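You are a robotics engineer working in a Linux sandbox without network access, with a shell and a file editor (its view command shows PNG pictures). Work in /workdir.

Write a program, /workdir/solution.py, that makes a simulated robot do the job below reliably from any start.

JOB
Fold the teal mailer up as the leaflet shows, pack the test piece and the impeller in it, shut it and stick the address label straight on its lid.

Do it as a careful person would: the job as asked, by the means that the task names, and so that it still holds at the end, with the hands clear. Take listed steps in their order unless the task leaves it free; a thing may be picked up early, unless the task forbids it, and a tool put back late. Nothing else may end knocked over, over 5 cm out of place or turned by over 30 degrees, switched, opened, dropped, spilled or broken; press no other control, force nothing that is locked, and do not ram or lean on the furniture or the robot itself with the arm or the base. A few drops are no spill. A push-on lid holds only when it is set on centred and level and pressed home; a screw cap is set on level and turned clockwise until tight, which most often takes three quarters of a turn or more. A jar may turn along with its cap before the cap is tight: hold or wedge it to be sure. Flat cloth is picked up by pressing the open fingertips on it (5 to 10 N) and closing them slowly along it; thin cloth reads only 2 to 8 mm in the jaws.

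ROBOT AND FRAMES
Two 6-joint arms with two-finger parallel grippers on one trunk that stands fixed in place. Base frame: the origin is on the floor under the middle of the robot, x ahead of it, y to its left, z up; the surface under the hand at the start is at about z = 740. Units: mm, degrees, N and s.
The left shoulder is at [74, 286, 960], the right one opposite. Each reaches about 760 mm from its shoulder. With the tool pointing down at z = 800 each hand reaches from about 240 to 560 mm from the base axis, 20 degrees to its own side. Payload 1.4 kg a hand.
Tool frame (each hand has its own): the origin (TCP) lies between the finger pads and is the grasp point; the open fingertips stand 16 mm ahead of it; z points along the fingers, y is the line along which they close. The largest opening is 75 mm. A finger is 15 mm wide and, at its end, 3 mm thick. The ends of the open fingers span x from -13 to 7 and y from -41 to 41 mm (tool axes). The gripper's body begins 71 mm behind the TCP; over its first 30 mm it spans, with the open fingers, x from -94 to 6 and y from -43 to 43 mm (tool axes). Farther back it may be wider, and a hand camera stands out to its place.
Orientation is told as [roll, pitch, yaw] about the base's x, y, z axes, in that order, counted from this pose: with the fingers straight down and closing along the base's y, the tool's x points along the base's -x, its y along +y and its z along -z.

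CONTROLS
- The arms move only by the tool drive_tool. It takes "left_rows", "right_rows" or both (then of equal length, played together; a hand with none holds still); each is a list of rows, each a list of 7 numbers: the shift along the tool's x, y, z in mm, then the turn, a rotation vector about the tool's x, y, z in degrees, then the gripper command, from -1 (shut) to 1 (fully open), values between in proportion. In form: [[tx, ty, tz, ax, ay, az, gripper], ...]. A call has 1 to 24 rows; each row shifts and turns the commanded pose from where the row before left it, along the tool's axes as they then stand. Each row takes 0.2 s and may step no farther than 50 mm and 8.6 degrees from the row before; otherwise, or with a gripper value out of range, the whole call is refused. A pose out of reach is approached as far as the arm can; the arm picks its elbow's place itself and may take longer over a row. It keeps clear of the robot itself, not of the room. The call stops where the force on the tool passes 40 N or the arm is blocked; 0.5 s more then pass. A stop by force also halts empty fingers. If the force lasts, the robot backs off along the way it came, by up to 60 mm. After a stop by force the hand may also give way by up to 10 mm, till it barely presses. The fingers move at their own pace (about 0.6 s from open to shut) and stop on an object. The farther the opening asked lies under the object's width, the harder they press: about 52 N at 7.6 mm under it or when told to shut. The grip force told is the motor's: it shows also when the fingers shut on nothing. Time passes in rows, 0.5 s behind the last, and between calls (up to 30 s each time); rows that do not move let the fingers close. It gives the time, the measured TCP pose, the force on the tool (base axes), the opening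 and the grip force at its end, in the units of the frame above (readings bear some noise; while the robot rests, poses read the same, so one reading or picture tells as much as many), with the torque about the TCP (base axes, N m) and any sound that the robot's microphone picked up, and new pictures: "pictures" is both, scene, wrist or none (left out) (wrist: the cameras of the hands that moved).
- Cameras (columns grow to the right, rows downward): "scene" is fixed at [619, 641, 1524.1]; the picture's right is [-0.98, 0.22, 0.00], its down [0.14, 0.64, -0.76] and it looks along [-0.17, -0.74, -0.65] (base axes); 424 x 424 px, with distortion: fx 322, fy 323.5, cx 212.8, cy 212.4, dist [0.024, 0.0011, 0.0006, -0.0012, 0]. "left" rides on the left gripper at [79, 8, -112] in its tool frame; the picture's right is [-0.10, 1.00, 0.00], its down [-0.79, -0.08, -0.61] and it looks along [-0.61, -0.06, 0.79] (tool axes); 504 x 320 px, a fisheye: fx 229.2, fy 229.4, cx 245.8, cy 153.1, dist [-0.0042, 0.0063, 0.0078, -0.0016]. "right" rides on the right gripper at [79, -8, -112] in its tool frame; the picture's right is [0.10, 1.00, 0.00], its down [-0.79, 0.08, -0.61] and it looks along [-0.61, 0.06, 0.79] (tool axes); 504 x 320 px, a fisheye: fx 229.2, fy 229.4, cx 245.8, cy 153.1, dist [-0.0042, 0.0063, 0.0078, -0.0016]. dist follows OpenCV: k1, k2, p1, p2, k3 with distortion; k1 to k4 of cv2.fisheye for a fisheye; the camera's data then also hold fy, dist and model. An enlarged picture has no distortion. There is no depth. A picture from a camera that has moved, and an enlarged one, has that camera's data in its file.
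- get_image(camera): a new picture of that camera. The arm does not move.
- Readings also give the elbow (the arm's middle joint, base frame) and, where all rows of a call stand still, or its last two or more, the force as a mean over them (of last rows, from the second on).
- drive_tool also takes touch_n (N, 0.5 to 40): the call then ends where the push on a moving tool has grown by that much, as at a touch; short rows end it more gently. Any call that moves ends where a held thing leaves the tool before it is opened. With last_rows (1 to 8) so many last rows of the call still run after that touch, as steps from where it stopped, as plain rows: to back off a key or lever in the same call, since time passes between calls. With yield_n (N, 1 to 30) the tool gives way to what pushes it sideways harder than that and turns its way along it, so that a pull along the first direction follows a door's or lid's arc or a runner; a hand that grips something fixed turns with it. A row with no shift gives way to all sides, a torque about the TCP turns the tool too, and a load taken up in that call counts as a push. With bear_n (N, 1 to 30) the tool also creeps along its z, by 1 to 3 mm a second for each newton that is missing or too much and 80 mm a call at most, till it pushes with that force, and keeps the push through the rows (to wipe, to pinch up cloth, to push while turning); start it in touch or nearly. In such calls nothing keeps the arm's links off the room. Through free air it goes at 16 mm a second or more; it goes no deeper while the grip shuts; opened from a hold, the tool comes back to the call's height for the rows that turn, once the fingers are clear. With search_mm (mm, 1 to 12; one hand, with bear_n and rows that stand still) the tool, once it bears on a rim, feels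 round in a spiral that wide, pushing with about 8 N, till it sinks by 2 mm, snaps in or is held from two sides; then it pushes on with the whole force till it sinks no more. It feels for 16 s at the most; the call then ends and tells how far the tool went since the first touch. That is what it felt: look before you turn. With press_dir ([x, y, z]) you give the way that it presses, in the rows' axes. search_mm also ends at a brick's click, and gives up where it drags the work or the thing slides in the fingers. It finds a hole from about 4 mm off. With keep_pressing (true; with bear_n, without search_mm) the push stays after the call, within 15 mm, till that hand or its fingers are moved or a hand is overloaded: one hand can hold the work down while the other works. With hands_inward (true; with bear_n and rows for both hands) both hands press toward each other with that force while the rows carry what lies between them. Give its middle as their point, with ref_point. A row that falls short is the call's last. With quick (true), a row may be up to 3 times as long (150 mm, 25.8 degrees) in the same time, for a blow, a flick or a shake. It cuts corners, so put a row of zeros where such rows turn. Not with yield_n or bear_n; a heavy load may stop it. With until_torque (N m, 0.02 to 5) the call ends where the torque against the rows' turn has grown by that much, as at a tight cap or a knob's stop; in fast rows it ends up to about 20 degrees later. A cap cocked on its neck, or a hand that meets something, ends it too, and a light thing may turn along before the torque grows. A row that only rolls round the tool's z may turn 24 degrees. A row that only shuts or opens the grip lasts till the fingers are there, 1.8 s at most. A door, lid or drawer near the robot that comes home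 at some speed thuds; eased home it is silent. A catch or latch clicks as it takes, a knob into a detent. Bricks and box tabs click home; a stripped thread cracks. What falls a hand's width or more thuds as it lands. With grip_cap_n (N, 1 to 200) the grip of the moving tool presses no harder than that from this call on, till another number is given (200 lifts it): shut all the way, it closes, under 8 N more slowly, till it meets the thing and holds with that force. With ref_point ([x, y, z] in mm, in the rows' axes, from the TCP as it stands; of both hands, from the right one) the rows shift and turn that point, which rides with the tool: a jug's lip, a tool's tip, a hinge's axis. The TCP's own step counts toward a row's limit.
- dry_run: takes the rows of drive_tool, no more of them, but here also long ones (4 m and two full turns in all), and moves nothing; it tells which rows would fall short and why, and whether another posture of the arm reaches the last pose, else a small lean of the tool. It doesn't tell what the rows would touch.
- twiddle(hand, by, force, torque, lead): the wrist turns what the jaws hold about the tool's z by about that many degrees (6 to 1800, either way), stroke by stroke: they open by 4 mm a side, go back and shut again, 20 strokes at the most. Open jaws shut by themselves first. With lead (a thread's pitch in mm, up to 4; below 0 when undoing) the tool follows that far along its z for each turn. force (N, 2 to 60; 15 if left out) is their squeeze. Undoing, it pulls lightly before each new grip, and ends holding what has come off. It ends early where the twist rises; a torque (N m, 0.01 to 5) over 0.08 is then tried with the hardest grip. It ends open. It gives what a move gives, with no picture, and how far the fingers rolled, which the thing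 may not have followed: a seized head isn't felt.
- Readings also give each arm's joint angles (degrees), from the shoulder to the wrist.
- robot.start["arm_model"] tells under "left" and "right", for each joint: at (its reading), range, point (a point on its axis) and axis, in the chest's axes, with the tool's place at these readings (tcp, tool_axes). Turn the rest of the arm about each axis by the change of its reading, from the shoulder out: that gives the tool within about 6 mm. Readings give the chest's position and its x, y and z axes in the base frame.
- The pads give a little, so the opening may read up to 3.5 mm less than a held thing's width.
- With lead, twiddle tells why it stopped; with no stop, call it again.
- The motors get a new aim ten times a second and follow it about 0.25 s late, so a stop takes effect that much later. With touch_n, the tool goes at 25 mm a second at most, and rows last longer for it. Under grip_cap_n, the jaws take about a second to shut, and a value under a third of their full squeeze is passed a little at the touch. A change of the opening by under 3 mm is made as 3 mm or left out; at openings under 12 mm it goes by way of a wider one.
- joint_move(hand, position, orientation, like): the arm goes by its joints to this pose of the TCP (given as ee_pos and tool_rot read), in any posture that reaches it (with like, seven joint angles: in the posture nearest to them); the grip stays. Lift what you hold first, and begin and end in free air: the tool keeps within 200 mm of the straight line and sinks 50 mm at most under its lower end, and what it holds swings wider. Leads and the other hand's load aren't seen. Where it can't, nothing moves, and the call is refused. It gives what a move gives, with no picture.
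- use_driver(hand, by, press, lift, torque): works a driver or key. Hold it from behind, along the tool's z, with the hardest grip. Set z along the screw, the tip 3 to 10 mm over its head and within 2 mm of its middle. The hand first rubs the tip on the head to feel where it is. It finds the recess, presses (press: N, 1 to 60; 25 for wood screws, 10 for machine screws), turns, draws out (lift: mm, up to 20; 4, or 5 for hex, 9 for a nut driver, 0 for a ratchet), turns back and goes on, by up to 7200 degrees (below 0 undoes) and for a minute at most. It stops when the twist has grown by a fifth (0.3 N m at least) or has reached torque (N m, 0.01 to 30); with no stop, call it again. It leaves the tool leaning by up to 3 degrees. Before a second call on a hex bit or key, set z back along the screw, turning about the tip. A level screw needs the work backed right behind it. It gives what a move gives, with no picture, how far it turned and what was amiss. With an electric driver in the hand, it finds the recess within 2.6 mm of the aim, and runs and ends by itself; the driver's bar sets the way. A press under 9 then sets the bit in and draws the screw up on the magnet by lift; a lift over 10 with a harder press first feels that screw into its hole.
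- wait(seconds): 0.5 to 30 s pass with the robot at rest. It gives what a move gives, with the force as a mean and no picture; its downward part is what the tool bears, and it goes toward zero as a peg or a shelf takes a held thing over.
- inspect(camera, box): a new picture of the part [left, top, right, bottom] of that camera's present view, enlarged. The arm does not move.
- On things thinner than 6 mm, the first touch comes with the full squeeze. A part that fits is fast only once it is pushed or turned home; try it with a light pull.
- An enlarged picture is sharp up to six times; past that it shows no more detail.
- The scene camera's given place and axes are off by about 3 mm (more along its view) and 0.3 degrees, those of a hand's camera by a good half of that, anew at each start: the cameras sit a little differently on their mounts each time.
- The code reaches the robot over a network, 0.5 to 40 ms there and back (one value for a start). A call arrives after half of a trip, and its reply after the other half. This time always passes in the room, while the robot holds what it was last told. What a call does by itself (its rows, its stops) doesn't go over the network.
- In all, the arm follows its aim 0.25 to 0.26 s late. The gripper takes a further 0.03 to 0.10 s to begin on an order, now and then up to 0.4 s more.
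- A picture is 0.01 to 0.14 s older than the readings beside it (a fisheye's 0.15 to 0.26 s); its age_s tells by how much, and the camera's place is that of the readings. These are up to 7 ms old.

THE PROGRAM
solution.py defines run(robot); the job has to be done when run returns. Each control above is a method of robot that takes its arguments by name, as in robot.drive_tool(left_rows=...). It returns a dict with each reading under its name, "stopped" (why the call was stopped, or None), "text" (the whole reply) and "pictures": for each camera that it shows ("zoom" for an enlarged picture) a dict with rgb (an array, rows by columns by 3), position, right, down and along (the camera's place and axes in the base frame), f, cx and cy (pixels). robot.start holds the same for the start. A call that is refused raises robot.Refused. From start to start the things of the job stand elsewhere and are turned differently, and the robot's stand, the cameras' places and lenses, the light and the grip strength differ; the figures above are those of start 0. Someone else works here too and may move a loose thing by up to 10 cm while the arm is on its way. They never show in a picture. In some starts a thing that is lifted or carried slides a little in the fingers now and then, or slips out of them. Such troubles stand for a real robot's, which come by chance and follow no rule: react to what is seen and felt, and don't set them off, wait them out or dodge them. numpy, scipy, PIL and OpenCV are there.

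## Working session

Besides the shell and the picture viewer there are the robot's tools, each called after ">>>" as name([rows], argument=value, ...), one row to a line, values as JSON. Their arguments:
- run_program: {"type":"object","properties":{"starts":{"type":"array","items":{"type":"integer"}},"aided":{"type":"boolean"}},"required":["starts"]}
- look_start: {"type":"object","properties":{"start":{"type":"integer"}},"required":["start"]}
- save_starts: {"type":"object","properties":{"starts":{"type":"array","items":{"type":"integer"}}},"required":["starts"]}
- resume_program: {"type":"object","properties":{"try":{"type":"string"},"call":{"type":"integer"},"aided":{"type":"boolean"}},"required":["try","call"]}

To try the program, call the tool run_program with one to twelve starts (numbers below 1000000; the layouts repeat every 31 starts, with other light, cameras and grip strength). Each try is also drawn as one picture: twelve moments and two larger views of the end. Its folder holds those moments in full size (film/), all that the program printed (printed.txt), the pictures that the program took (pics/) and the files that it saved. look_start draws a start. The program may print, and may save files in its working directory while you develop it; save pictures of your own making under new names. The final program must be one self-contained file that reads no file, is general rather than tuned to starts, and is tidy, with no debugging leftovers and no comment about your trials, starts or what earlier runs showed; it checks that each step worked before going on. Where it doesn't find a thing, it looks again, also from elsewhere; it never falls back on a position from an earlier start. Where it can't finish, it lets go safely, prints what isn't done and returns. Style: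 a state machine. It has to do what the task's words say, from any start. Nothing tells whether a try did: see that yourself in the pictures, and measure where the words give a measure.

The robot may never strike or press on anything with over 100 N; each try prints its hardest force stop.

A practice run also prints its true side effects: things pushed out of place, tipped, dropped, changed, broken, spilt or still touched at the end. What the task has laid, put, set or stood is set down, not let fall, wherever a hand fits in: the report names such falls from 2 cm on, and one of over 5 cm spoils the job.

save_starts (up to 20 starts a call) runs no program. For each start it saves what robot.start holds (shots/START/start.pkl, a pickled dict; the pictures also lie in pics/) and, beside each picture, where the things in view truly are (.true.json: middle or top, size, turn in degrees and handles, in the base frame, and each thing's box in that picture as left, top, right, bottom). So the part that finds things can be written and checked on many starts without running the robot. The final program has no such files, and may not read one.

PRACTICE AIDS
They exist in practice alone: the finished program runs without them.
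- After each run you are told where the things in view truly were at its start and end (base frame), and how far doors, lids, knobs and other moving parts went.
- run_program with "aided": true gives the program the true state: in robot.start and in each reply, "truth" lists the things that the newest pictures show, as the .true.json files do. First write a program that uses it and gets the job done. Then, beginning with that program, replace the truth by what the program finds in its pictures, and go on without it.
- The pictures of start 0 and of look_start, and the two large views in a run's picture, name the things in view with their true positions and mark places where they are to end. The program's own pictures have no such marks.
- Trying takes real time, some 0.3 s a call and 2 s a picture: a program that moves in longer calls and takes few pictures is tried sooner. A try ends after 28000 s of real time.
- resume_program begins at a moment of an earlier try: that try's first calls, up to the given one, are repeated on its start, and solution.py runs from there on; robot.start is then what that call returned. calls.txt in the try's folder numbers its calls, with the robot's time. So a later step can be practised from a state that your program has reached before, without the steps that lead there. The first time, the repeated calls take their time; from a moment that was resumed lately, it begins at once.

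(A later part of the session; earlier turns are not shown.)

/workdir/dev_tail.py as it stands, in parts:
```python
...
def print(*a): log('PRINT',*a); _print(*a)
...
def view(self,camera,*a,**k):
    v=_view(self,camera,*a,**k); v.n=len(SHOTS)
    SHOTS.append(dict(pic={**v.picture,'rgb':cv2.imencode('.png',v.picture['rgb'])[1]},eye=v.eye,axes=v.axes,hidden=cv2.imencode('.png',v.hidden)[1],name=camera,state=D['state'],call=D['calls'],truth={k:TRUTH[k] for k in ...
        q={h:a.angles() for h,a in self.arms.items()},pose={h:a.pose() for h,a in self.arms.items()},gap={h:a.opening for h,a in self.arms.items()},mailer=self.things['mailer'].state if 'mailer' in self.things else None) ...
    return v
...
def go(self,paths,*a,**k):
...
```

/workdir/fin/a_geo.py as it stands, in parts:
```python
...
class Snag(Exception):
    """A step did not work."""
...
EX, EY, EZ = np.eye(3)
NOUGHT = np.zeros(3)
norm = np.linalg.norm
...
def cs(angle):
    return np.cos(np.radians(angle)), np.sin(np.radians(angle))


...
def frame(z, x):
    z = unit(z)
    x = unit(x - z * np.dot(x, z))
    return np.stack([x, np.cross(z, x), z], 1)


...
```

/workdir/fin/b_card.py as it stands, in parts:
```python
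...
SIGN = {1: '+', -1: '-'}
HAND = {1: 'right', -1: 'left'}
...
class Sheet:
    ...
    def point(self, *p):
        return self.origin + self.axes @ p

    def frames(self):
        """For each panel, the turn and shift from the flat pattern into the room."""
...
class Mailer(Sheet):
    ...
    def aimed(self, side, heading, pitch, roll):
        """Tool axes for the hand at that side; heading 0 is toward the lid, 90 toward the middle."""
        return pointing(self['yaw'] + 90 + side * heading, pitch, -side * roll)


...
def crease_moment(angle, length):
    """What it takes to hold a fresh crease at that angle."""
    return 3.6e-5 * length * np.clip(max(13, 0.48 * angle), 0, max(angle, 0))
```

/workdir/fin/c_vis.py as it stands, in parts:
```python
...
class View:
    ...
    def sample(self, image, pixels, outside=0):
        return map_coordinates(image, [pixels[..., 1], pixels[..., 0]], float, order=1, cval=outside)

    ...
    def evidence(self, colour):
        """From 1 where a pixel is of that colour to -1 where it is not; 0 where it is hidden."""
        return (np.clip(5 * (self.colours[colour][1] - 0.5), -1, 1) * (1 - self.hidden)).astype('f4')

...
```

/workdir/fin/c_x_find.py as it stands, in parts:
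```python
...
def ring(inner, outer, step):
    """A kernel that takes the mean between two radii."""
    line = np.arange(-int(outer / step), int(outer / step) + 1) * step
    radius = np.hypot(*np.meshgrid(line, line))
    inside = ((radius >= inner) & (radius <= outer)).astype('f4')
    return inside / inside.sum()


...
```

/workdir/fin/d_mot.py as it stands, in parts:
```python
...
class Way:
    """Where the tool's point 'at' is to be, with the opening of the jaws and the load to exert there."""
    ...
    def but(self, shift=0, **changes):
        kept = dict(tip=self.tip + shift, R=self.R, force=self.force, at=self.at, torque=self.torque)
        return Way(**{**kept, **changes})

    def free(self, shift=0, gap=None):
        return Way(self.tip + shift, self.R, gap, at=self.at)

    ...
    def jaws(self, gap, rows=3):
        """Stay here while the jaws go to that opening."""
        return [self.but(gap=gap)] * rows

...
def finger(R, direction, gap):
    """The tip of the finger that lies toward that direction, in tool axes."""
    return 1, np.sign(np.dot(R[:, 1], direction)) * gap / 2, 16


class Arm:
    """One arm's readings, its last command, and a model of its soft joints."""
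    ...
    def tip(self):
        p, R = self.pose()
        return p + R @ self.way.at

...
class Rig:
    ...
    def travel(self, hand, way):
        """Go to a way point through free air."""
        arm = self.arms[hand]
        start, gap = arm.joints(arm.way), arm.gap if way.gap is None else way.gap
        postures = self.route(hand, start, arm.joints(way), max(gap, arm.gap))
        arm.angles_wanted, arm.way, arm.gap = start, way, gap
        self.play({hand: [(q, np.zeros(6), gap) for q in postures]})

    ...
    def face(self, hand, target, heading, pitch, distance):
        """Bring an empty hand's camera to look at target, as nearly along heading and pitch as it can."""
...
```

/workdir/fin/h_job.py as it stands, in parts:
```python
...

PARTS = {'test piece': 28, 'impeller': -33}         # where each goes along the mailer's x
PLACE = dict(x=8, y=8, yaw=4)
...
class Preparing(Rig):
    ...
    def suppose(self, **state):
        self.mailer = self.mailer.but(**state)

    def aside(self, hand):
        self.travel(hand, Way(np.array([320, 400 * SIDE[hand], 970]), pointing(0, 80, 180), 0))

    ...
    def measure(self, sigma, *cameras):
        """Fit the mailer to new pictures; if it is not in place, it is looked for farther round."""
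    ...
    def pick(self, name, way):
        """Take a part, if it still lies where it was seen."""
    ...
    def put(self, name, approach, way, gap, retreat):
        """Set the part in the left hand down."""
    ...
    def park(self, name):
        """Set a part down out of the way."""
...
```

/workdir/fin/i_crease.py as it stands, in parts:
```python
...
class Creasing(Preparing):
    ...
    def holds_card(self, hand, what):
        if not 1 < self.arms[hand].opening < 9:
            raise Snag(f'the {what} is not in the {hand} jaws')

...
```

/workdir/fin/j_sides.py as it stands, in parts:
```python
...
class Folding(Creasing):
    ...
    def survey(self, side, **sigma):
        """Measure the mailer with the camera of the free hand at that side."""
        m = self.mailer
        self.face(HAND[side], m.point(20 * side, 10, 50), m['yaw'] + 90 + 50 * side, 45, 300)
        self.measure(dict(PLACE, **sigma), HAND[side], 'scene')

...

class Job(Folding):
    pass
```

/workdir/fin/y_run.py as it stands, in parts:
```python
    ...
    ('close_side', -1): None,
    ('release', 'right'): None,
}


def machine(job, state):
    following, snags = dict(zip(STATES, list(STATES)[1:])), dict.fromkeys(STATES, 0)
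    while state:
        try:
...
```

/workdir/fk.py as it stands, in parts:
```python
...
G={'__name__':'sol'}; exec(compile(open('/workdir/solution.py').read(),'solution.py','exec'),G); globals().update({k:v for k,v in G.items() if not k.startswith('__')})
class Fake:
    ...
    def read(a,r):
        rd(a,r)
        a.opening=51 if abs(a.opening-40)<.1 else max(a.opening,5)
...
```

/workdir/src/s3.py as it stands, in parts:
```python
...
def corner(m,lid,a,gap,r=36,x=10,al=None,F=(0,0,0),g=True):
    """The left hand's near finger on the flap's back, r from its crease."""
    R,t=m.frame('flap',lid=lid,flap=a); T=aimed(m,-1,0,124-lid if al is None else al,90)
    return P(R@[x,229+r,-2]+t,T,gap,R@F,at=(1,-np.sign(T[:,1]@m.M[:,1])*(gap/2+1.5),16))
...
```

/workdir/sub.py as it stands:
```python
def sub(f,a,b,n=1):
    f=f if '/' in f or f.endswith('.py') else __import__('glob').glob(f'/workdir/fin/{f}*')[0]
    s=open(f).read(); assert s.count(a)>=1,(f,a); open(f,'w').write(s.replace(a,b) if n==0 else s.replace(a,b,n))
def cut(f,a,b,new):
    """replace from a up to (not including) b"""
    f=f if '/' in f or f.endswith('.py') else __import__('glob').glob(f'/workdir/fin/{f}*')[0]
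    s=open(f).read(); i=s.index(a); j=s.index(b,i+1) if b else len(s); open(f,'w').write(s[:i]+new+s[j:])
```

```bash
cd /workdir; ls src; cat src/s3.py; cat mk.py dev_tail.py
```

```text
box.py
cache.py
col.py
dev.py
e1.py
e2.py
e3.py
e4.py
e5.py
e6.py
e7.py
kin.py
mot0.py
mot1.py
mot2.py
mot3.py
s1.py
s2.py
s3.py
t1.py
vis0.py
PARK={h:P((300,60+270*SIDE[h],930),pointing(-25*SIDE[h],70,180)) for h in SIDE}
def release(b,m):
    b.go(**{h:[b.des[h].free(g=30),b.des[h].free(),b.des[h].free(-b.des[h].R[:,2]*85)] for h in SIDE}); look(b,m,'left'); look(b,m,'right')
def seat(b,m,s):
    h=HAND[s]; o=HAND[-s]; R=aimed(m,s,20,75,270); Q=lambda z,f=0,g=None:P(m.W(s*90,0,z),R,g,f*unit(R[:,2]-.5*EZ))
    b.swing(**{h:Q(105,g=0),o:P(m.W(-s*110,-30,120),aimed(m,-s,70,40,180))}); b.go(**{h:[Q(70),Q(67,3)]})
    for f in (8,14,20,26):
        b.go(**{h:[Q(66,f)]}); show(b,m,h,f); look(b,m,o,update=False)
    b.go(**{h:[Q(66),Q(110)]}); look(b,m,o)
def seat1(b,m): seat(b,m,-1)
def seat2(b,m): seat(b,m,1)
STAGES+=[release,seat1,seat2]
def pack(b,m):
    h='left'; b.swing(right=PARK['right'])
    for name,x in (('test piece',28),('impeller',-33)):
        t=b.truth[name]; p=np.array([*t['centre'][:2],TABLE+5])
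        a,=best(b,h,[(P(p,pointing(k,62,180)),) for k in ([t['yaw']+k for k in (0,90,180,270)] if x>0 else [0,15,30])])
        c=P(m.W(x,-6,8),aimed(m,-1,0,62,180)); out=-c.R[:,2]
        b.swing(left=P(m.W(-150,-60,170),c.R,75)); b.swing(left=a.free((0,0,70),75)); b.go(left=[a,a.but(g=40),a,a,a.free((0,0,90))],step=25); show(b,m,h)
        b.swing(left=P(m.W(-150,-50,100),c.R)); b.go(left=[P(m.W(x,-40,100),c.R),P(m.W(x,-12,70),c.R),c.free((0,0,10)),c,c.but(F=-2*EZ)]); show(b,m,h)
        b.go(left=[c.but(g=60),c,c,P(m.W(x,-12,70),c.R),P(m.W(x,-40,100),c.R)]); look(b,m,h); print(b.truth[name])
STAGES+=[pack]
PITCH={1:15,-1:30}; DEPTH={1:62,-1:58}
def edge(m,s,x,n=0,g=None,F=(0,0,0),finger=0,lid=None):
    """A hand at the lid's side s, the jaws across the lid; n is the way in from the lid's middle plane."""
    R,t=m.frame('lid',**({} if lid is None else dict(lid=lid))); c,si=cs(PITCH[s]); T=frame([-s*c,-si,0],[s*si,-c,0])
    return P(R@[s*x,119.5+DEPTH[s],1.5+n]+t,R@T,g,R@F,at=(1,np.sign(T[2,1])*finger,16))
def grab(b,m):
    w=edge(m,1,62); b.swing(right=edge(m,1,165,g=44),left=PARK['left']); b.go(right=[w,w.but(g=0),w,w]); show(b,m,'right')
def wing(b,m,s):
    h=HAND[s]; o=HAND[-s]; H=b.des[o]; r=42
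    def at(a,gap=58):
        c,si=cs(a); n=moment(max(a,0),101)/r*850
        return edge(m,s,82.2+r*c+4*si,r*si-4*c,gap,(-s*n*si,0,n*c*(a<90)),gap/2+1.5)
    w=at(-22).free(g=58); v=edge(m,s,165,-20,58,finger=30.5)
    if s<0: b.swing(**{h:v})
    else: b.go(**{h:[b.des[h].but(g=24),b.des[h].but(),edge(m,s,160),edge(m,s,160,-20,finger=13.5),v]})
    path=[w]+[at(a) for a in (0,22,45,68,90,105)]
    b.go(**{h:path,o:[H.but(F=-w.F) for w in path]},step=14); show(b,m,h); show(b,m,o); look(b,m,h,update=False)
    w=edge(m,s,56,1.5)
    b.go(**{h:[at(120,48),at(135,40),edge(m,s,54,10,28),edge(m,s,55,5,16),w.but(g=0),w,w,w],o:[H]},step=14); show(b,m,h); show(b,m,o); look(b,m,h,update=False)
    m.a['wing'+SIGN[s]]=98
def wing1(b,m): wing(b,m,-1)
def wing2(b,m): wing(b,m,1)
def corner(m,lid,a,gap,r=36,x=10,al=None,F=(0,0,0),g=True):
    """The left hand's near finger on the flap's back, r from its crease."""
    R,t=m.frame('flap',lid=lid,flap=a); T=aimed(m,-1,0,124-lid if al is None else al,90)
    return P(R@[x,229+r,-2]+t,T,gap,R@F,at=(1,-np.sign(T[:,1]@m.M[:,1])*(gap/2+1.5),16))
def flap(b,m):
    h='left'; L=42
    b.go(left=[b.des[h].but(g=24),b.des[h].but(),edge(m,-1,90,2),edge(m,-1,140,15)]); look(b,m,h)
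    b.go(right=[edge(m,1,56,1.5,lid=a) for a in (14,28,L)]); m.a['lid']=L; show(b,m,'right'); look(b,m,h,update=False)
    H=b.des['right']; r=38
    at=lambda a,gap=68:corner(m,L,a,gap,r,F=(0,0,moment(max(a,0),156)/r*850))
    b.swing(left=P(m.W(-120,-60,240),at(0).R,68)); b.go(left=[at(0).free((0,0,40)),at(0).free((0,0,10))])
    path=[at(a) for a in (0,20,40,60,80,95)]
    b.go(left=path,right=[H.but(F=-w.F*[1,1,0]) for w in path],step=12); show(b,m,h); show(b,m,'right'); look(b,m,h,update=False); look(b,m,update=False)
STAGES+=[grab,wing1,wing2,flap]
def vee(m,lid,g=None,F=(0,0,0),x=10,D=31):
    """The corner between lid and flap in the left hand's jaws."""
    R,t=m.frame('lid',lid=lid); T=aimed(m,-1,0,123-lid,90)
    return P(R@[x,229,1.5]+t+D*T[:,2],T,g,m.M@F)
def pinch(b,m):
    h='left'; L=m.a['lid']; H=b.des['right']; w=vee(m,L,52,(0,2,-2))
    b.go(left=[w],right=[H.but(F=.3*H.F)]); show(b,m,h); look(b,m,h,update=False)
    w=vee(m,L,30,(0,0,-1)); b.go(left=[w]*6,right=[H.free()]); show(b,m,h); look(b,m,h,update=False)
def pinch(b,m):
    h='left'; L=m.a['lid']; H=b.des['right']; w=vee(m,L,54,(0,2,-2))
    b.go(left=[w],right=[H.but(F=.3*H.F)]); show(b,m,h); look(b,m,h,update=False)
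    w=vee(m,L,30,(0,0,-1)); b.go(left=[w]*6,kw=dict(grip_cap_n=15)); b.go(right=[H.free()]); show(b,m,h); look(b,m,h,update=False)
    b.go(right=[H.free(g=22),H.free(),edge(m,1,90,2),edge(m,1,135,5)]); show(b,m,h); look(b,m,'right',update=False)
def shut(b,m):
    h='left'; L=m.a['lid']
    for a in (50,57,64):
        b.go(left=[vee(m,a,F=(0,0,-2))]); show(b,m,h); look(b,m,'right',update=False)
    def at(a,gap,f=3,al=59):
        R,t=m.frame('lid',lid=a); T=aimed(m,-1,0,al,90)
        return P(R@[10,229-37,0]+t,T,gap,f*R[:,2],at=(1,np.sign(T[:,1]@m.M[:,1])*gap/2,16))
    b.go(left=[at(65,44),at(66,52),at(68,60),at(70,66)]); show(b,m,h); look(b,m,'right',update=False)
    for a,f in ((78,4),(86,6),(90,10),(90,18)):
        b.go(left=[at(a,66,f)]); show(b,m,h); look(b,m,'right',update=False)
    b.go(left=[at(90,66,0),at(90,66,0).free((0,0,60))]); look(b,m,'right'); b.call('wait',seconds=10); look(b,m,'right'); look(b,m)
STAGES+=[pinch,shut]
def turn(b,m):
    to=Box((465,-10),-62)
    def at(x,s,out=0,f=0,up=0): return P(x.W(s*(97+out),0,42+up),aimed(x,s,55+s*(-90-x.yaw)*.8,50,180),0,x.M@[-s*f,0,0])
    both=lambda x,**k:{HAND[s]:at(x,s,**k) for s in (1,-1)}
    b.go(right=[b.des['right'].free((0,-40,40),0)],left=[b.des['left'].free((0,0,40),0)]); b.swing(**both(m,out=30,up=70))
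    way=[both(m,out=15),both(m),both(m,f=6)]+[both(Box(m.c+(to.c-m.c)*f,m.yaw+(to.yaw-m.yaw)*f),f=6) for f in (.25,.5,.75,1)]+[both(to),both(to,out=15),both(to,out=30,up=70)]
    b.go(**{h:[w[h] for w in way] for h in SIDE},step=14); m.c[:]=to.c; m.yaw=to.yaw; look(b,m,'left')
def lab(b,cam='left',box=None):
    if FAKE: return
    r=b.call('get_image',camera=cam) if box is None else b.call('inspect',camera=cam,box=box); m=NOW['m']
    for t in r['truth']:
        if t['name']=='address label':
            x=b.truth['teal mailer']; print('   label',rot(EZ,-x['yaw'])@(np.array(t['centre'])-[*x['centre'][:2],TABLE]),t['yaw']-x['yaw'],t['tilt'],t['foot_top_z'],'box',x['centre'],x['yaw'],'gap',b.r['right_finger_gap'])
def peel(b,m):
    t=b.truth['address label']; c=np.array(t['centre']); L=rot(EZ,t['yaw']+90); h='right'
    B=L@rot(EY,55); z=B@[*cs(0),0]; n=B[:,2]; R=np.stack([np.cross(n,z),n,z],1)
    Q=lambda x,z,gap:P(c+L@[-45+x,0,z],R,gap,at=(1,-gap/2,16))
    b.swing(right=Q(-20,60,50)); b.go(right=[Q(-12,0,50),Q(5,-13,50)],step=12); show(b,m,h)
    b.go(right=[Q(10,-11,50),Q(12,-5,50),Q(13,0,50)]+[Q(13,2,g) for g in (42,34,26,19,12,6,0,0,0)],step=4); lab(b,'right')
    b.go(right=[Q(17,15,0),Q(24,30,0),Q(38,55,0),Q(45,75,0),Q(45,110,0)],step=8); lab(b,'right')
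def stick(b,m):
    h='right'; W,M=m.W,m.M; t=b.truth['address label']; p,R=b.true(h); X=25; Z=66
    G=np.stack([EZ,EX,EY],1); c=np.array(t['centre']); print((c-p-R@[1,0,16])@R@G)
    def at(y,z,pitch=32,g=None,F=(0,0,0)): return P(W(X,y,z),M@rot(EZ,90)@rot(EY,pitch)@G.T,g,M@F)
    b.swing(right=at(-19,Z+90),left=P(W(-60,20,Z+70),aimed(m,-1,95,48,180),0))
    b.go(right=[at(-19,Z+55)]); show(b,m,h); lab(b)
    b.go(right=[at(-19,Z+42)],step=4); show(b,m,h); lab(b)
    b.go(right=[at(-23,Z+32),at(-27,Z+20),at(-29.5,Z+10),at(-30,Z+6)],step=4); show(b,m,h); lab(b)
    Rl=aimed(m,-1,95,48,180); Q=lambda x,y,z,f=0:P(W(x,y,Z+z),Rl,F=f*Rl[:,2])
    b.go(left=[Q(X,28,25),Q(X,28,0),Q(X,28,-2,8)],step=15); show(b,m,'left'); lab(b)
    b.go(right=[at(-30,Z+12,g=12),at(-30,Z+12)]); lab(b)
    b.go(right=[at(-40,Z+12),at(-55,Z+14)],step=4); show(b,m,h); lab(b)
    b.go(right=[at(-80,Z+40)]); lab(b,'right')
    b.go(left=[Q(X,28,0),Q(X,28,40)]); lab(b); look(b,m)
STAGES+=[turn,peel,stick]
"""mk.py [final | stop=STATE] [RUN[,RUN]:STATE]"""
import sys,glob,pickle,base64,zlib
src=''.join(open(f).read() for f in sorted(glob.glob('/workdir/fin/[a-y]_*.py')))
stop=None; res=None; slow=[]; cams=['scene']
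def build(stop,res): return src+f'\nSTOP={stop!r}\nRESUME={res!r}\nSLOW={slow!r}\nCAMS={cams!r}\n'+open('/workdir/dev_tail.py').read()
if 'final' in sys.argv: out=src
else:
    exec(compile(build(None,None),'solution.py','exec'),{'__name__':'sol'})
    for a in sys.argv[1:]:
        if a.startswith('stop='): stop=a[5:]
        elif a.startswith('slow='): slow=a[5:].split(',')
        elif a.startswith('cams='): cams=a[5:].split(',')
        else:
            runs,key=a.split(':'); res=(key,[])
            for run in runs.split(','):
                d=sorted(glob.glob(f'/workdir/runs/{run}*'))[0]; blob=pickle.load(open(d+'/marks.pkl','rb'))[key]
                res[1].append(base64.b64encode(zlib.compress(blob)).decode()); print('resume',d.split('/')[-1],'call',pickle.loads(blob)[0])
    out=build(stop,res)
compile(out,'solution.py','exec'); open('/workdir/solution.py','w').write(out); print(len(out.split('\n')),'lines')


# ================= development harness =================
import pickle,base64,traceback,time,zlib,sys
np.set_printoptions(precision=1,suppress=True,linewidth=220)
TRUE={'front':'front wall','back':'back wall','lid':'lid','flap':'tuck flap'}
for _n,_s in (('+','right '),('-','left ')):
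    TRUE.update({k+_n:_s+v for k,v in {'front ear':'front ear','back ear':'back ear','outer':'outer wall','top':'wall top','inner':'inner wall','wing':'lid wing'}.items()})
TRUTH={}; FRESH=set(); SHOTS=[]; MARKS={}; LOG=[]; D=dict(calls=0,t=0,state='')
def log(*a): LOG.append(f"[{D['calls']} {D['t']:.0f}s] "+' '.join(str(x) for x in a))
_print=print
def print(*a): log('PRINT',*a); _print(*a)
def _note(r):
    for t in r.get('truth') or []: k=t['name'].replace('teal mailer ',''); TRUTH[k]=t; FRESH.add(k)
_call=Rig.call
def call(self,name,**k):
    D['calls']+=1
    if name=='drive_tool': FRESH.clear()
    r=_call(self,name,**k); _note(r); D['t']=r.get('time_s',D['t'])
    if r.get('heard') and 'text' in r and r['heard']!='click': log('heard',r['heard'])
    if r.get('stopped'): log('STOP',r['stopped'])
    return r
Rig.call=call
_view=Rig.view
def view(self,camera,*a,**k):
    v=_view(self,camera,*a,**k); v.n=len(SHOTS)
    SHOTS.append(dict(pic={**v.picture,'rgb':cv2.imencode('.png',v.picture['rgb'])[1]},eye=v.eye,axes=v.axes,hidden=cv2.imencode('.png',v.hidden)[1],name=camera,state=D['state'],call=D['calls'],truth={k:TRUTH[k] for k in FRESH},
        q={h:a.angles() for h,a in self.arms.items()},pose={h:a.pose() for h,a in self.arms.items()},gap={h:a.opening for h,a in self.arms.items()},mailer=self.things['mailer'].state if 'mailer' in self.things else None))
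    return v
Rig.view=view
def truth_line(m):
    t=TRUTH.get('teal mailer'); out=''
    if t and 'teal mailer' in FRESH: out=f"box {t['centre'][0]:.0f},{t['centre'][1]:.0f},{t['yaw']:.0f} tilt {t['tilt']} err {m['x']-t['centre'][0]:.1f},{m['y']-t['centre'][1]:.1f},{wrap(m['yaw']-t['yaw']):.1f} "
    return out+' '.join(f"{k.replace(' ear','E').replace('ront','').replace('ack','')}={m[k]:.0f}"+(f"/{TRUTH[v]['now']:.0f}" if v in FRESH else '') for k,v in TRUE.items() if abs(m[k])>2.5 or (v in FRESH and abs(TRUTH[v]['now'])>2.5))
def show(job,hand,tag=''):
    a=job.arms[hand]; m=job.mailer; M=m.axes; p=a.tip()
    log('   ',tag,hand[0],'tip',(p-m.origin)@M,'err',(p-a.way.tip)@M,'push',a.push()@M,'gap',a.opening)
_fit=fit
def fit(sheet,views,sigma,search=True):
    out=_fit(sheet,views,sigma,search)
    if D['state']!='calibrate' and isinstance(sheet,Mailer):
        log('   fit',[getattr(v,'n',0) for v in views],f'seen {out[2]:.2f}',truth_line(out[0])); SHOTS[-1]['fit']=out[0].state
        for v in views: SHOTS[v.n]['fit']=out[0].state
    return out
_play=Rig.play
def play(self,steps,**k):
    try: _play(self,steps,**k)
    except Snag: log('   stopped at',{h:a.angles() for h,a in self.arms.items()}); raise
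Rig.play=play
_go=Rig.go
def go(self,paths,*a,**k):
    f=traceback.extract_stack()[-2]
    if f.name in SLOW or f'{f.name}:{f.lineno}' in SLOW:
        for i in range(max(map(len,paths.values()))):
            _go(self,{h:[p[min(i,len(p)-1)]] for h,p in paths.items()},*a,**k)
            for h in paths: show(self,h,f'{f.name}:{f.lineno}.{i}')
            for c in CAMS: self.view(c,self.mailer.point(0,20,40),200)
            log('      shot',len(SHOTS)-1,truth_line(self.mailer))
        return
    try: _go(self,paths,*a,**k)
    finally:
        f=traceback.extract_stack()[-2]
        for h in paths: show(self,h,f'{f.name}:{f.lineno}')
Rig.go=go
_ro=Job.rather
def rather(self,*states):
    cost=overlap(self.mailer,self.views); log('   rather',[round(cost(self.mailer.but(**s))-cost(self.mailer)) for s in states]); return _ro(self,*states)
Job.rather=rather
_seek=Job.seek
def seek(self,name,*a):
    f=_seek(self,name,*a); t=TRUTH.get(name.replace('label','address label'))
    if t: log('   seek',name,f.origin,'err',f.origin[:2]-t['centre'][:2],'yaw',round(f['yaw'] if name=='label' else f.yaw),t['yaw'])
    return f
Job.seek=seek
def _wrap(name):
    f=getattr(Job,name)
    def g(self,*a,**k):
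        if D['state']: return f(self,*a,**k)
        D['state']=name; key=name+''.join(str(x) for x in a).replace(' ',''); MARKS.setdefault(key,pickle.dumps((D['calls'],a,{k:v for k,v in self.__dict__.items() if k not in('robot','views')}))); log('==',key); t=time.process_time()
        if key==STOP: raise KeyboardInterrupt
        try: return f(self,*a,**k)
        finally:
            D['state']=''
            if 'mailer' in self.things: log('   end',f'cpu {time.process_time()-t:.0f}',truth_line(self.mailer))
    setattr(Job,name,g)
for _n in {s[0] if isinstance(s,tuple) else s for s in STATES}: _wrap(_n)
import types
_m=types.ModuleType('devsol'); sys.modules['devsol']=_m
for _c in [c for c in list(globals().values()) if isinstance(c,type) and c.__module__==Rig.__module__]: _c.__module__='devsol'; setattr(_m,_c.__name__,_c)
_run=run
def run(robot):
    _note(robot.start)
    try:
        if RESUME:
            key,blobs=RESUME; D['t']=robot.start['time_s']
            here=np.r_[robot.start['left_ee_pos'],robot.start['right_ee_pos']]
            calls,a,d=min((pickle.loads(zlib.decompress(base64.b64decode(b))) for b in blobs),key=lambda x:norm(np.r_[x[2]['arms']['left'].reading[0],x[2]['arms']['right'].reading[0]]-here))
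            job=Job.__new__(Job); job.__dict__.update(d); job.robot=robot; D['calls']=calls; 
            machine(job,[s for s in STATES if ''.join(map(str,s)).replace(' ','')==key][0])
        else: _run(robot)
    except KeyboardInterrupt: pass
    except Exception: print(traceback.format_exc()[-600:])
    open('log.txt','w').write('\n'.join(LOG)+'\n'); pickle.dump(MARKS,open('marks.pkl','wb')); pickle.dump(SHOTS,open('shots.pkl','wb'))
```

```bash
cd /workdir; cat ld.py gp.py sub.py fka.sh lg.sh; cat fk.py | head -80; ls pics | head -50; ls runs | tail -32
```

```text
import glob,pickle,json,time,sys,os
os.chdir('/workdir')
exec(''.join(open(f).read() for f in sorted(glob.glob('/workdir/fin/[a-y]_*.py'))),globals())
np.set_printoptions(precision=1,suppress=True,linewidth=200)
TRUE={'front':'front wall','back':'back wall','lid':'lid','flap':'tuck flap'}
for _n,_s in (('+','right '),('-','left ')):
    TRUE.update({k+_n:_s+v for k,v in {'front ear':'front ear','back ear':'back ear','outer':'outer wall','top':'wall top','inner':'inner wall','wing':'lid wing'}.items()})
def things(n):
    T={}
    for f in glob.glob(f'shots/{n}/pics/*.true.json'):
        for t in json.load(open(f))['things']: T[t['name']]=t
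    return T
def reading(r,h): return np.array(r[h+'_ee_pos']),Rotation.from_euler('xyz',r[h+'_tool_rot'],degrees=True).as_matrix()@np.diag([-1.,1,-1])
def overlay(v,sheets,gamma=.75):
    im=(255*np.clip(v.rgb/np.percentile(v.rgb,99),0,1)**gamma).astype('u1'); im[v.hidden>0]=im[v.hidden>0]//2+np.array([50,0,50],'u1')
    for s,col in zip(sheets,((255,0,0),(255,255,0))):
        for p,_ in s.rims(v.eye): cv2.polylines(im,[np.round(v.pixels(p)*8).astype('i4')],True,col,1,cv2.LINE_AA,3)
    return im
def sheet(ims,nc,sc=1):
    ims=[cv2.resize(i,None,fx=sc,fy=sc,interpolation=cv2.INTER_AREA if sc<1 else cv2.INTER_CUBIC) for i in ims]; h,w=max(i.shape[0] for i in ims),max(i.shape[1] for i in ims)
    M=np.zeros((h*((len(ims)+nc-1)//nc),w*min(nc,len(ims)),3),'u1')
    for k,i in enumerate(ims): M[h*(k//nc):h*(k//nc)+i.shape[0],w*(k%nc):w*(k%nc)+i.shape[1]]=i
    cv2.imwrite('/workdir/pics/m.png',M[...,::-1])

def shot_view(s):
    pic=s['cam']; h=s['name']
    if h=='zoom': v=View(pic,pic['position'],camera_axes(pic))
    else:
        p,R=s['meas'][h]; e=(pic['position']-p)@R; A=R.T@camera_axes(pic); x=s['x'][h]; p,R=s['true'][h]
        v=View(pic,p+R@(x[12:15]+from_vector(x[15:])@e),R@from_vector(x[15:])@A)
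    for k in SIDE:
        p,R=s['true'][k]; q=true_inverse(k,p,R,s['x'][k])
        v.hide_gripper(p,R,s['gap'][k],3)
        if k!=h: c,r=bulk(k,q,0,s['x'][k]); v.hide_balls(c[:80],r[:80])
    return v
def truth_mailer(T,m):
    T={t['name'].replace('teal mailer ',''):t for t in T}; st={k:T[v]['now'] for k,v in TRUE.items() if v in T}
    if 'teal mailer' in T: t=T['teal mailer']; st.update(x=t['centre'][0],y=t['centre'][1],yaw=t['yaw'])
    return m.but(**st)
def shots(run):
    S=pickle.load(open(glob.glob(f'/workdir/runs/{run}*')[0]+'/shots.pkl','rb'))
    return S
def sview(s):
    v=View({**s['pic'],'rgb':cv2.imdecode(s['pic']['rgb'],-1)},s['eye'],s['axes']); v.hidden=cv2.imdecode(s['hidden'],-1); return v
def marks(run,key):
    import types; m=types.ModuleType('devsol'); m.__dict__.update(globals()); sys.modules['devsol']=m
    d=pickle.loads(pickle.load(open(glob.glob(f'/workdir/runs/{run}*')[0]+'/marks.pkl','rb'))[key])[2]; j=Job.__new__(Job); j.__dict__.update(d); return j
"""dense gripper model for offline planning"""
exec(open('/workdir/ld.py').read())
def grip_pts(gap,hand):
    g=gap/2; P=[]
    for s in (1,-1):
        for z in np.linspace(16,-55,15):
            f=(16-z)/71; x0=-5-(92*f if z<0 else 92*f*.6); t=3+21*f
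            for x in np.linspace(x0,7,max(2,int((7-x0)/7))):
                P+=[(x,s*g,z,0),(x,s*(g+t),z,0)]
    for x in np.linspace(-94,6,11):
        for y in np.linspace(-43,43,9): P+=[(x,y,-71,0),(x,y,-85,0)]
    for z in np.linspace(-100,-162,5): P.append((-43,0,z,29))
    for x in np.linspace(10,97,8): P.append((x,4*SIDE[hand],-116,10))
    return np.array(P,float)
def panel_gaps(m,way,hand,gap=0,only=None):
    G=grip_pts(gap,hand); pts=G[:,:3]@way.R.T+way.p; out={}
    for (name,panel),(R,t) in zip(m.panels.items(),m.frames().values()):
        if only and name not in only: continue
        p=(pts-t)@R; beyond=np.maximum((p[:,:2]@panel.normals.T-panel.offsets).max(1),0)
        out[name]=np.min(np.hypot(beyond,p[:,2]-1.5)-1.5-G[:,3])
    out['table']=np.min(pts[:,2]-TABLE-G[:,3])
    return out
def reach(hand,way):
    q=inverse(hand,way.p,way.R)
    if q is None: return -99
    c,r=bulk(hand,q,0,np.zeros(18)); return min(margin(q),q[2]-25,min((ROOM[k].distance(c)-r)[8:].min() for k in ('trunk','easel','left shoulder','right shoulder'))-5)
def sub(f,a,b,n=1):
    f=f if '/' in f or f.endswith('.py') else __import__('glob').glob(f'/workdir/fin/{f}*')[0]
    s=open(f).read(); assert s.count(a)>=1,(f,a); open(f,'w').write(s.replace(a,b) if n==0 else s.replace(a,b,n))
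def cut(f,a,b,new):
    """replace from a up to (not including) b"""
    f=f if '/' in f or f.endswith('.py') else __import__('glob').glob(f'/workdir/fin/{f}*')[0]
    s=open(f).read(); i=s.index(a); j=s.index(b,i+1) if b else len(s); open(f,'w').write(s[:i]+new+s[j:])
#!/bin/bash
# fka.sh N N N
cd /workdir; echo "$@" | tr ' ' '\n' | xargs -P 2 -I{} sh -c 'OMP_NUM_THREADS=1 OPENBLAS_NUM_THREADS=1 timeout 500 python3 fk.py {} > /tmp/fk_{}.txt 2>&1'; for i in "$@"; do grep -v "put.*left table" /tmp/fk_$i.txt | cut -c1-160 | head -${L:-6}; done
#!/bin/bash
# lg.sh RUN FROMSTATE [maxlines]
sed -n "/== $2/,\$p" $(ls -d /workdir/runs/$1* | head -1)/log.txt | grep -v "let_go" | sed 's/  */ /g; s/\[ /[/g' | cut -c1-${W:-190} | head -${3:-60}
"""A fake robot: perfect kinematics, drawn pictures of the mailer as the program believes it to be."""
import pickle,glob,json,numpy as np,cv2,sys,time
G={'__name__':'sol'}; exec(compile(open('/workdir/solution.py').read(),'solution.py','exec'),G); globals().update({k:v for k,v in G.items() if not k.startswith('__')})
class Fake:
    class Refused(Exception): pass
    def __init__(s,n):
        s.start=pickle.load(open(f'/workdir/shots/{n}/start.pkl','rb')); s.start['truth']=sum([json.load(open(f))['things'] for f in glob.glob(f'/workdir/shots/{n}/pics/*.true.json')],[])
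        s.r={k:v for k,v in s.start.items() if k!='truth'}; s.r['stopped']=None; s.t=0
        t=[t for t in s.start['truth'] if t['name']=='teal mailer'][0]; s.m=Mailer(x=t['centre'][0],y=t['centre'][1],yaw=t['yaw'])
        s.mount={h:Arm(h,s.start) for h in SIDE}
    def pose(s,h): return np.array(s.r[h+'_ee_pos']),Rotation.from_euler('xyz',s.r[h+'_tool_rot'],degrees=True).as_matrix()*[-1,1,-1]
    def drive_tool(s,**k):
        s.r=dict(s.r); s.t+=.5+.2*len(k.get('left_rows') or k['right_rows']); s.r['time_s']=s.t
        for h in SIDE:
            p,R=s.pose(h)
            for w in k.get(h+'_rows',[]):
                assert norm(w[:3])<=50 and norm(w[3:6])<=8.6 and -1<=w[6]<=1
                p,R=p+R@w[:3],R@from_vector(w[3:6]); s.r[h+'_finger_gap']=(w[6]+1)*37.5
            s.r[h+'_ee_pos'],s.r[h+'_tool_rot']=p,Rotation.from_matrix(R*[-1,1,-1]).as_euler('xyz',degrees=True)
        s.r['heard']='click'; return s.r
    def wait(s,seconds): s.t+=seconds; return s.r
    def draw(s,cam):
        pic=dict(s.start['pictures'][cam]); eye,axes=pic['position'],camera_axes(pic)
        if cam!='scene': p,R=s.pose(cam); eye,axes=p+R@s.mount[cam].eye,R@s.mount[cam].eye_axes
        pic['rgb']=np.full_like(pic['rgb'],(190,178,160)); pic['rgb'][View(pic,eye,axes).silhouette(s.m)>0]=(40,140,140); return pic
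    def get_image(s,camera): return {'pictures':{camera:s.draw(camera)}}
    def inspect(s,camera,box): return {'pictures':{'zoom':s.draw(camera)}}
def patch(F):
    T={t['name']:t for t in F.start['truth']}
    def seek(self,name,last=None):
        t=T[name.replace('label','address label')]; return Label(x=t['centre'][0],y=t['centre'][1],z=815,yaw=t['yaw']) if name=='label' else Part(t['centre'] if last is None else last,t['yaw'])
    Job.seek=seek; G['is_bare']=lambda *a:True
    def cal(self): self.mailer=F.m; self.spare=20; self.aside('right'); self.aside('left')
    Job.calibrate=cal; Job.measure=lambda self,*a,**k:len(sys.argv)>2 and log('   measure',self.mailer.origin,self.mailer['yaw']); Job.holds_card=Job.rather=lambda *a:None; Job.spot_blank=lambda s:(s.mailer,None)
    Rig.view=lambda self,*a,**k:self
    G['find_part']=lambda job,name:(Part(job.last_seen[name]),1)
    Arm.angles=lambda a:getattr(a,'angles_wanted',None) if hasattr(a,'angles_wanted') else inverse(a.name,*a.reading)
    rd=Arm.read
    def read(a,r):
        rd(a,r)
        a.opening=51 if abs(a.opening-40)<.1 else max(a.opening,5)
    Arm.read=read; G['show']=lambda *a:None
    pl=Rig.play
    def play(self,steps,**k):
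        f=[x for x in traceback.extract_stack() if x.name not in('go','play','travel','g','press_on')][-1]; Q={h:[s[0] for s in steps[h]] if h in steps else [self.arms[h].angles()]*len(next(iter(steps.values()))) for h in SIDE}; bad=[]
        B={h:[self.arms[h].balls(q,self.arms[h].gap) for q in Q[h]] for h in SIDE}
        d=min((cdist(a[0],b[0])-a[1][:,None]-b[1]).min() for a,b in zip(B['left'],B['right']))
        if d<8: bad.append(f'arms {d:.0f}')
        for h in steps:
            for nm,th,lim in (('trunk',ROOM['trunk'],8),('easel',ROOM['easel'],5),('table',ROOM['table'],-4),('feeder',self.things.get('feeder'),8)):
                d=min((th.distance(c)-r)[3:].min() for c,r in B[h]) if th else 99
                if d<lim: bad.append(f'{h} {nm} {d:.0f}')
            d=min(q[2] for q in Q[h])
            if d<24: bad.append(f'{h} elbow {d:.0f}')
        if bad: log('  !',f.name,f.lineno,*bad)
        return pl(self,steps,**k)
    Rig.play=play
if __name__=='__main__':
    import os; os.makedirs('/tmp/fk',exist_ok=True); os.chdir('/tmp/fk')
    t=time.time(); F=Fake(int(sys.argv[1])); patch(F); G['_print']=lambda *a:None; run(F); sys.stdout.write(f'--- {sys.argv[1]} robot {F.t:.0f} cpu {time.time()-t:.0f} calls {D["calls"]}\n'+''.join(l+'\n' for l in LOG if len(sys.argv)>2 or '==' not in l and ' end ' not in l))
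m.png
m0.png
m1.png
rect.npy
058_start22
059_start22
060_start0
060_start11
060_start3
060_start4
060_start6
060_start9
061_start3
062_start0
062_start11
062_start19
062_start4
062_start6
063_start0
063_start11
063_start6
064_start0
064_start11
064_start6
065_start0
066_start0
067_start0
068_start0
069_start0
070_start0
071_start0
072_start0
073_start0
074_start0
075_start0
076_start0
```

```bash
cd /workdir; cat fake.py; cat sh.py; python3 - <<'E'
import json,glob
f=sorted(glob.glob('start0/pics/*true*'))
print(f)
f=sorted(glob.glob('shots/0/pics/*scene*true*'))
print(f)
d=json.load(open(f[0]))
for t in (d if isinstance(d,list) else d['things']):
    if 'mailer ' not in t['name']: print(t)
E
```

```text
import sys,pickle,json,glob
src=open('solution.py').read(); g={}; exec(src,g); globals().update(g)
class Fake:
    Refused=RuntimeError
    def __init__(s,n):
        s.start=pickle.load(open(f'shots/{n}/start.pkl','rb')); s.start['truth']=sum([json.load(open(f))['things'] for f in glob.glob(f'shots/{n}/pics/*.true.json')],[])
        s.r={k:v for k,v in s.start.items() if k not in('truth',)}; s.r['stopped']=None
    def joint_move(s,hand,position,orientation,like=None): s.r=dict(s.r); s.r[hand+'_ee_pos']=position; s.r[hand+'_tool_rot']=orientation; return s.r
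    def drive_tool(s,**k):
        s.r=dict(s.r)
        for h in SIDE:
            p,R=np.array(s.r[h+'_ee_pos']),rpy(s.r[h+'_tool_rot'])
            for w in k.get(h+'_rows',[]): p,R=p+R@w[:3],R@rv(w[3:6])
            s.r[h+'_ee_pos'],s.r[h+'_tool_rot']=p,torpy(R)
        return s.r
    def get_image(s,**k): return s.r
    wait=get_image
g['Bot'].show=lambda s,h,tag='':None; g['Bot'].angles=lambda *a,**k:None; g['Bot'].save=lambda s:None
g['run'](Fake(int(sys.argv[1])))
"""sh.py RUN slice|list ncols scale [o]"""
import sys; A=sys.argv[1:]
exec(open('/workdir/ld.py').read())
S=shots(A[0]); idx=eval('list(range(len(S)))[%s]'%A[1]) if ':' in A[1] else [int(i) for i in A[1].split(',')]; ims=[]
for i in idx:
    s=S[i]; v=sview(s)
    if len(A)>4: im=overlay(v,[Mailer(**(s.get('fit') or s['mailer']))]+([truth_mailer(list(s['truth'].values()),Mailer(**s['mailer']))] if A[4]=='t' else []))
    else: im=(255*np.clip(v.rgb/np.percentile(v.rgb,99),0,1)**.7).astype('u1')
    if im.shape[0]>330: im=cv2.resize(im,(int(im.shape[1]*400/im.shape[0]),400),interpolation=cv2.INTER_AREA)
    cv2.putText(im,str(i),(3,16),0,.55,(255,0,0),2); ims.append(im)
sheet(ims,int(A[2]),float(A[3]))
[]
['shots/0/pics/000_scene.true.json']
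{'name': 'teal mailer', 'centre': [487.0, -158.0, 741.0], 'size': [186.0, 113.0, 3.0], 'yaw': 99.0, 'tilt': 0, 'foot_top_z': [740.0, 743.0], 'box': [176, 210, 226, 253]}
{'name': 'test piece', 'centre': [434.0, 111.0, 749.0], 'size': [52.0, 52.0, 18.0], 'yaw': 162.0, 'tilt': 0, 'foot_top_z': [740.0, 758.0], 'box': [226, 280, 245, 299]}
{'name': 'impeller', 'centre': [428.0, 209.0, 749.0], 'size': [52.0, 52.0, 18.0], 'yaw': -119.0, 'tilt': 0, 'foot_top_z': [740.0, 758.0], 'box': [238, 309, 257, 330]}
{'name': 'address label', 'centre': [477.0, -477.0, 815.0], 'size': [60.0, 90.0, 0.0], 'yaw': -125.0, 'tilt': 0, 'foot_top_z': [814.0, 816.0], 'box': [175, 157, 200, 169]}
```

```bash
cd /workdir; python3 - <<'E'
exec(open('sub.py').read())
cut('j_','class Job(Folding)',None,'')
sub('h_',"PARTS = {'test piece': 28, 'impeller': -33}         # where each goes along the mailer's x","PARTS = ('test piece', 'impeller')")
open('fin/k_lid.py','w').write('''# ------------------------------------------ the job: packing and shutting

LID_TOP = 66


def contents(view, m):
    """The parts that are seen in the open mailer, each with its place along the mailer's x."""
    xs, ys = np.arange(-84, 85, 3.0), np.arange(-54, 55, 3.0)
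    pixels = view.pixels(np.array([[m.point(x, y, 16) for y in ys] for x in xs]))
    red, blue = (view.sample(view.rgb[..., c], pixels) + 5 for c in (0, 2))
    other, warm = view.sample(view.evidence('teal'), pixels) < -0.5, red > 1.3 * blue
    found = {}
    for name, mark in zip(PARTS, (other & ~warm, other & warm)):
        share = cv2.filter2D(mark.astype('f4'), -1, ring(0, 27, 3), borderType=cv2.BORDER_CONSTANT)
        if share.max() > 0.4:
            found[name] = xs[np.argmax(share.max(1))]
    return found


def lid_edge(m, side, x, inward=0, gap=None, force=NOUGHT, outer=0):
    """A hand with its jaws across that side of the lid; outer is the distance to the fingertip that is meant."""
    (R, t), (c, s) = m.frames()['lid'], cs(22.5 - 7.5 * side)
    axes = frame([-side * c, -s, 0], [side * s, -c, 0])
    return Way(R @ [side * x, 179.5 + 2 * side, 1.5 + inward] + t, R @ axes, gap, R @ force,
               (1, np.sign(axes[2, 1]) * outer, 16))


def corner_grip(m, lid, gap=None, force=NOUGHT):
    """The left hand with the corner between lid and flap in its jaws."""
    (R, t), axes = m.but(lid=lid).frames()['lid'], m.aimed(-1, 0, 123 - lid, 90)
    return Way(R @ [10, 229, 1.5] + t + 31 * axes[:, 2], axes, gap, m.axes @ force)


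class Packing(Folding):
    """Puts the parts in, turns the wings and the flap in, and shuts the lid."""

    def look_in(self):
        m = self.mailer
        self.face('left', m.point(0, 0, 30), m['yaw'] + 80, 72, 300)
        self.measure(dict(PLACE, lid=4, flap=4), 'left', 'scene')
        return contents(self.views[0], self.mailer)

    def pack(self, name):
        self.aside('right')
        inside = self.look_in()
        if name in inside:
            return
        if not self.grips(name, [62], [180]):
            self.park(name)
        grips = self.grips(name, [62], [180])
        if not grips:
            raise Snag(f'the {name} is out of reach')
        self.pick(name, grips[0])
        m, x = self.mailer, 28
        for other in inside.values():
            x = np.clip(other - np.copysign(61, other), -45, 45)
        way = Way(m.point(x, -6, 8), m.aimed(-1, 0, 62, 180))
        above = [way.free(m.axes @ shift) for shift in ((0, -34, 92), (0, -6, 62))]
        self.put(name, above, way, 60, above[::-1])
        if name not in self.look_in():
            raise Snag(f'the {name} is not in the mailer')

    def fold_wing(self, side):
        """While the other hand holds the lid, one finger turns the wing in; then the jaws press it flat."""
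        m, hand, holder = self.mailer, HAND[side], HAND[-side]
        hold = self.arms[holder].way.free()

        def at(angle, gap=58, radius=42):
            (c, s), push = cs(angle), crease_moment(angle, 101) * 850 / radius
            return lid_edge(m, side, 82.2 + radius * c + 4 * s, radius * s - 4 * c, gap,
                            (-side * push * s, 0, push * max(c, 0)), gap / 2 + 1.5)

        start = lid_edge(m, side, 165, -20, 58, outer=30.5)
        if self.arms[hand].opening < 10 and norm(self.arms[hand].tip() - lid_edge(m, side, 62).tip) < 20:
            self.go({hand: [*self.arms[hand].way.jaws(24, 2), lid_edge(m, side, 160),
                            lid_edge(m, side, 160, -20, outer=13.5), start]})
        else:
            self.travel(hand, start)
        path = [at(angle) for angle in (-22, 0, 22, 45, 68, 90, 105)]
        self.go({hand: path, holder: [hold.but(force=-way.force) for way in path]}, step=14)
        self.go({hand: [at(120, 48), at(135, 40), lid_edge(m, side, 54, 10, 28), lid_edge(m, side, 55, 5, 16),
                        *lid_edge(m, side, 56, 1.5).jaws(0, 4)], holder: [hold]}, step=14)
        if not 3.5 < self.arms[hand].opening < 12:
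            raise Snag(f'the {hand} wing is not in the jaws')
        self.suppose(**{'wing' + SIGN[side]: 175})

    def fold_wings(self):
        self.survey(-1, lid=4, flap=4, **{'wing' + sign: 5 for sign in SIGN.values()})
        m = self.mailer
        self.travel('right', lid_edge(m, 1, 165, gap=44))
        self.go({'right': [lid_edge(m, 1, 62), *lid_edge(m, 1, 62).jaws(0)]})
        self.holds_card('right', 'lid')
        self.fold_wing(-1)
        self.fold_wing(1)
        self.go({'left': [*self.arms['left'].way.jaws(24, 2), lid_edge(m, -1, 90, 2), lid_edge(m, -1, 140, 15)]})
        self.suppose(**{'wing-': 100})

    def fold_flap(self):
        """With the lid half down, one finger turns the flap in and the jaws take the corner."""
        m, right = self.mailer, self.arms['right']
        self.go({'right': [lid_edge(m.but(lid=lid), 1, 56, 1.5) for lid in np.linspace(m['lid'], 42, 4)[1:]]})
        self.suppose(lid=42)
        self.survey(-1, lid=4, flap=4)
        m, hold = self.mailer, right.way

        def at(angle):
            (R, t), axes = m.but(flap=angle).frames()['flap'], m.aimed(-1, 0, 124 - m['lid'], 90)
            return Way(R @ [10, 267, -2] + t, axes, 68, R[:, 2] * crease_moment(angle, 156) * 850 / 38,
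                       finger(axes, -m.axes[:, 1], 71))

        path = [at(angle) for angle in np.linspace(m['flap'], 95, 6)]
        self.travel('left', path[0].free(45 * EZ, 68))
        self.go({'left': [path[0].free(10 * EZ)]})
        self.go({'left': path, 'right': [hold.but(force=-way.force * [1, 1, 0]) for way in path]}, step=12)
        self.go({'left': [corner_grip(m, m['lid'], 54, (0, 2, -2))], 'right': [right.way.but(force=0.3 * right.way.force)]})
        self.go({'left': corner_grip(m, m['lid'], force=-EZ).jaws(30, 6)}, grip_cap_n=15)
        self.go({'right': [hold, *hold.jaws(22, 2), lid_edge(m, 1, 90, 2), lid_edge(m, 1, 135, 5)]})
        self.suppose(flap=100, **{'wing+': 100})

    def shut(self):
        """Lead the flap in behind the front wall, and press the lid down."""
        m = self.mailer

        def at(lid, gap, push=3):
            (R, t), axes = m.but(lid=lid).frames()['lid'], m.aimed(-1, 0, 59, 90)
            return Way(R @ [10, 192, 0] + t, axes, gap, push * R[:, 2], finger(axes, m.axes[:, 1], gap))

        self.go({'left': [corner_grip(m, lid, force=-2 * EZ) for lid in (50, 57, 64)]})
        self.go({'left': [at(65, 44), at(66, 52), at(68, 60), at(70, 66)]}, grip_cap_n=200)
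        self.go({'left': [at(78, 66, 4), at(86, 66, 6), at(90, 66, 10), at(90, 66, 14)]})
        self.go({'left': [at(90, 66, 0), at(90, 66, 0).free(60 * EZ)]})
        self.suppose(lid=90, flap=90, **{'wing' + sign: 90 for sign in SIGN.values()})
        self.survey(-1, lid=4)


class Job(Packing):
    pass


''')
sub('y_',"""    ('release', 'right'): None,
""","""    ('release', 'right'): None,
    ('pack', 'test piece'): ('pack', 'test piece'),
    ('pack', 'impeller'): ('pack', 'impeller'),
    ('fold_wings',): None,
    ('fold_flap',): None,
    ('shut',): None,
""")
sub('fake.py',"G['find_part']=","G['contents']=lambda job,m:{n:28 for n in PARTS if n not in job.things}; Job.look_in=(lambda f:lambda s:(setattr(s,'views',[s]),f(s))[1])(Job.look_in)\n    G['find_part']=")
E
python3 mk.py; L=12 ./fka.sh 0 6 11 29
```

```text
1886 lines
--- 0 robot 359 cpu 29 calls 135
[135 359s] PRINT bot)
          ~~~~^^^^^^^
  File "solution.py", line 1777, in run
    machine(Job(robot), ('calibrate',))
    ~~~~~~~^^^^^^^^^^^^^^^^^^^^^^^^^^^^
  File "solution.py", line 1767, in machine
    getattr(job, state[0])(*state[1:])
    ~~~~~~~~~~~~~~~~~~~~~~^^^^^^^^^^^^
  File "solution.py", line 1863, in g
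    try: return f(self,*a,**k)
                ~^^^^^^^^^^^^^
--- 6 robot 367 cpu 31 calls 141
[52 135s]   ! bend_back 1352 right feeder 5
[94 252s]   ! fold_ear 1461 right feeder 3
[133 351s]   ! seat 1560 arms 6
[136 356s]   ! seat 1566 arms 6
[137 357s]   ! release 1596 arms 4
[141 367s] PRINT bot)
          ~~~~^^^^^^^
  File "solution.py", line 1777, in run
    machine(Job(robot), ('calibrate',))
    ~~~~~~~^^^^^^^^^^^^^^^^^^^^^^^^^^^^
  File "solution.py", line 1767, in machine
--- 11 robot 354 cpu 27 calls 135
[89 239s]   ! fold_ear 1461 right feeder 2
[135 354s] PRINT bot)
          ~~~~^^^^^^^
  File "solution.py", line 1777, in run
    machine(Job(robot), ('calibrate',))
    ~~~~~~~^^^^^^^^^^^^^^^^^^^^^^^^^^^^
  File "solution.py", line 1767, in machine
    getattr(job, state[0])(*state[1:])
    ~~~~~~~~~~~~~~~~~~~~~~^^^^^^^^^^^^
  File "solution.py", line 1863, in g
    try: return f(self,*a,**k)
--- 29 robot 347 cpu 23 calls 132
[132 347s] PRINT bot)
          ~~~~^^^^^^^
  File "solution.py", line 1777, in run
    machine(Job(robot), ('calibrate',))
    ~~~~~~~^^^^^^^^^^^^^^^^^^^^^^^^^^^^
  File "solution.py", line 1767, in machine
    getattr(job, state[0])(*state[1:])
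    ~~~~~~~~~~~~~~~~~~~~~~^^^^^^^^^^^^
  File "solution.py", line 1863, in g
    try: return f(self,*a,**k)
                ~^^^^^^^^^^^^^Traceback (most recent call last):
  File "<stdin>", line 152, in <module>
  File "<string>", line 3, in sub
AssertionError: ('fake.py', "G['find_part']=")
```

```bash
cd /workdir; python3 - <<'E'
exec(open('sub.py').read())
sub('fk.py',"G['find_part']=","G['contents']=lambda job,m:{n:28 for n in PARTS if n not in job.things}; Job.look_in=(lambda f:lambda s:(setattr(s,'views',[s]),f(s))[1])(Job.look_in)\n    G['find_part']=")
sub('fk.py',"    Arm.read=read;","    Arm.read=read; import io;")
E
sed -i 's/traceback.format_exc()\[-600:\]/" | ".join(l.strip() for l in traceback.format_exc().split("\\n") if "^^" not in l)[-420:]/' dev_tail.py; sed -i 's/cut -c1-160/cut -c1-450/' fka.sh; python3 mk.py; L=16 ./fka.sh 0 6 11 29
```

```text
1886 lines
--- 0 robot 475 cpu 39 calls 177
--- 6 robot 437 cpu 40 calls 168
[52 135s]   ! bend_back 1352 right feeder 5
[94 252s]   ! fold_ear 1461 right feeder 3
[133 351s]   ! seat 1560 arms 6
[136 356s]   ! seat 1566 arms 6
[137 357s]   ! release 1596 arms 4
[161 423s]   ! fold_wings 1688 right feeder 4
[164 431s] PRINT fold_wings: the left hand cannot reach [496. 347. 862.]
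--- 11 robot 471 cpu 38 calls 178
[89 239s]   ! fold_ear 1461 right feeder 2
--- 29 robot 459 cpu 36 calls 174
```

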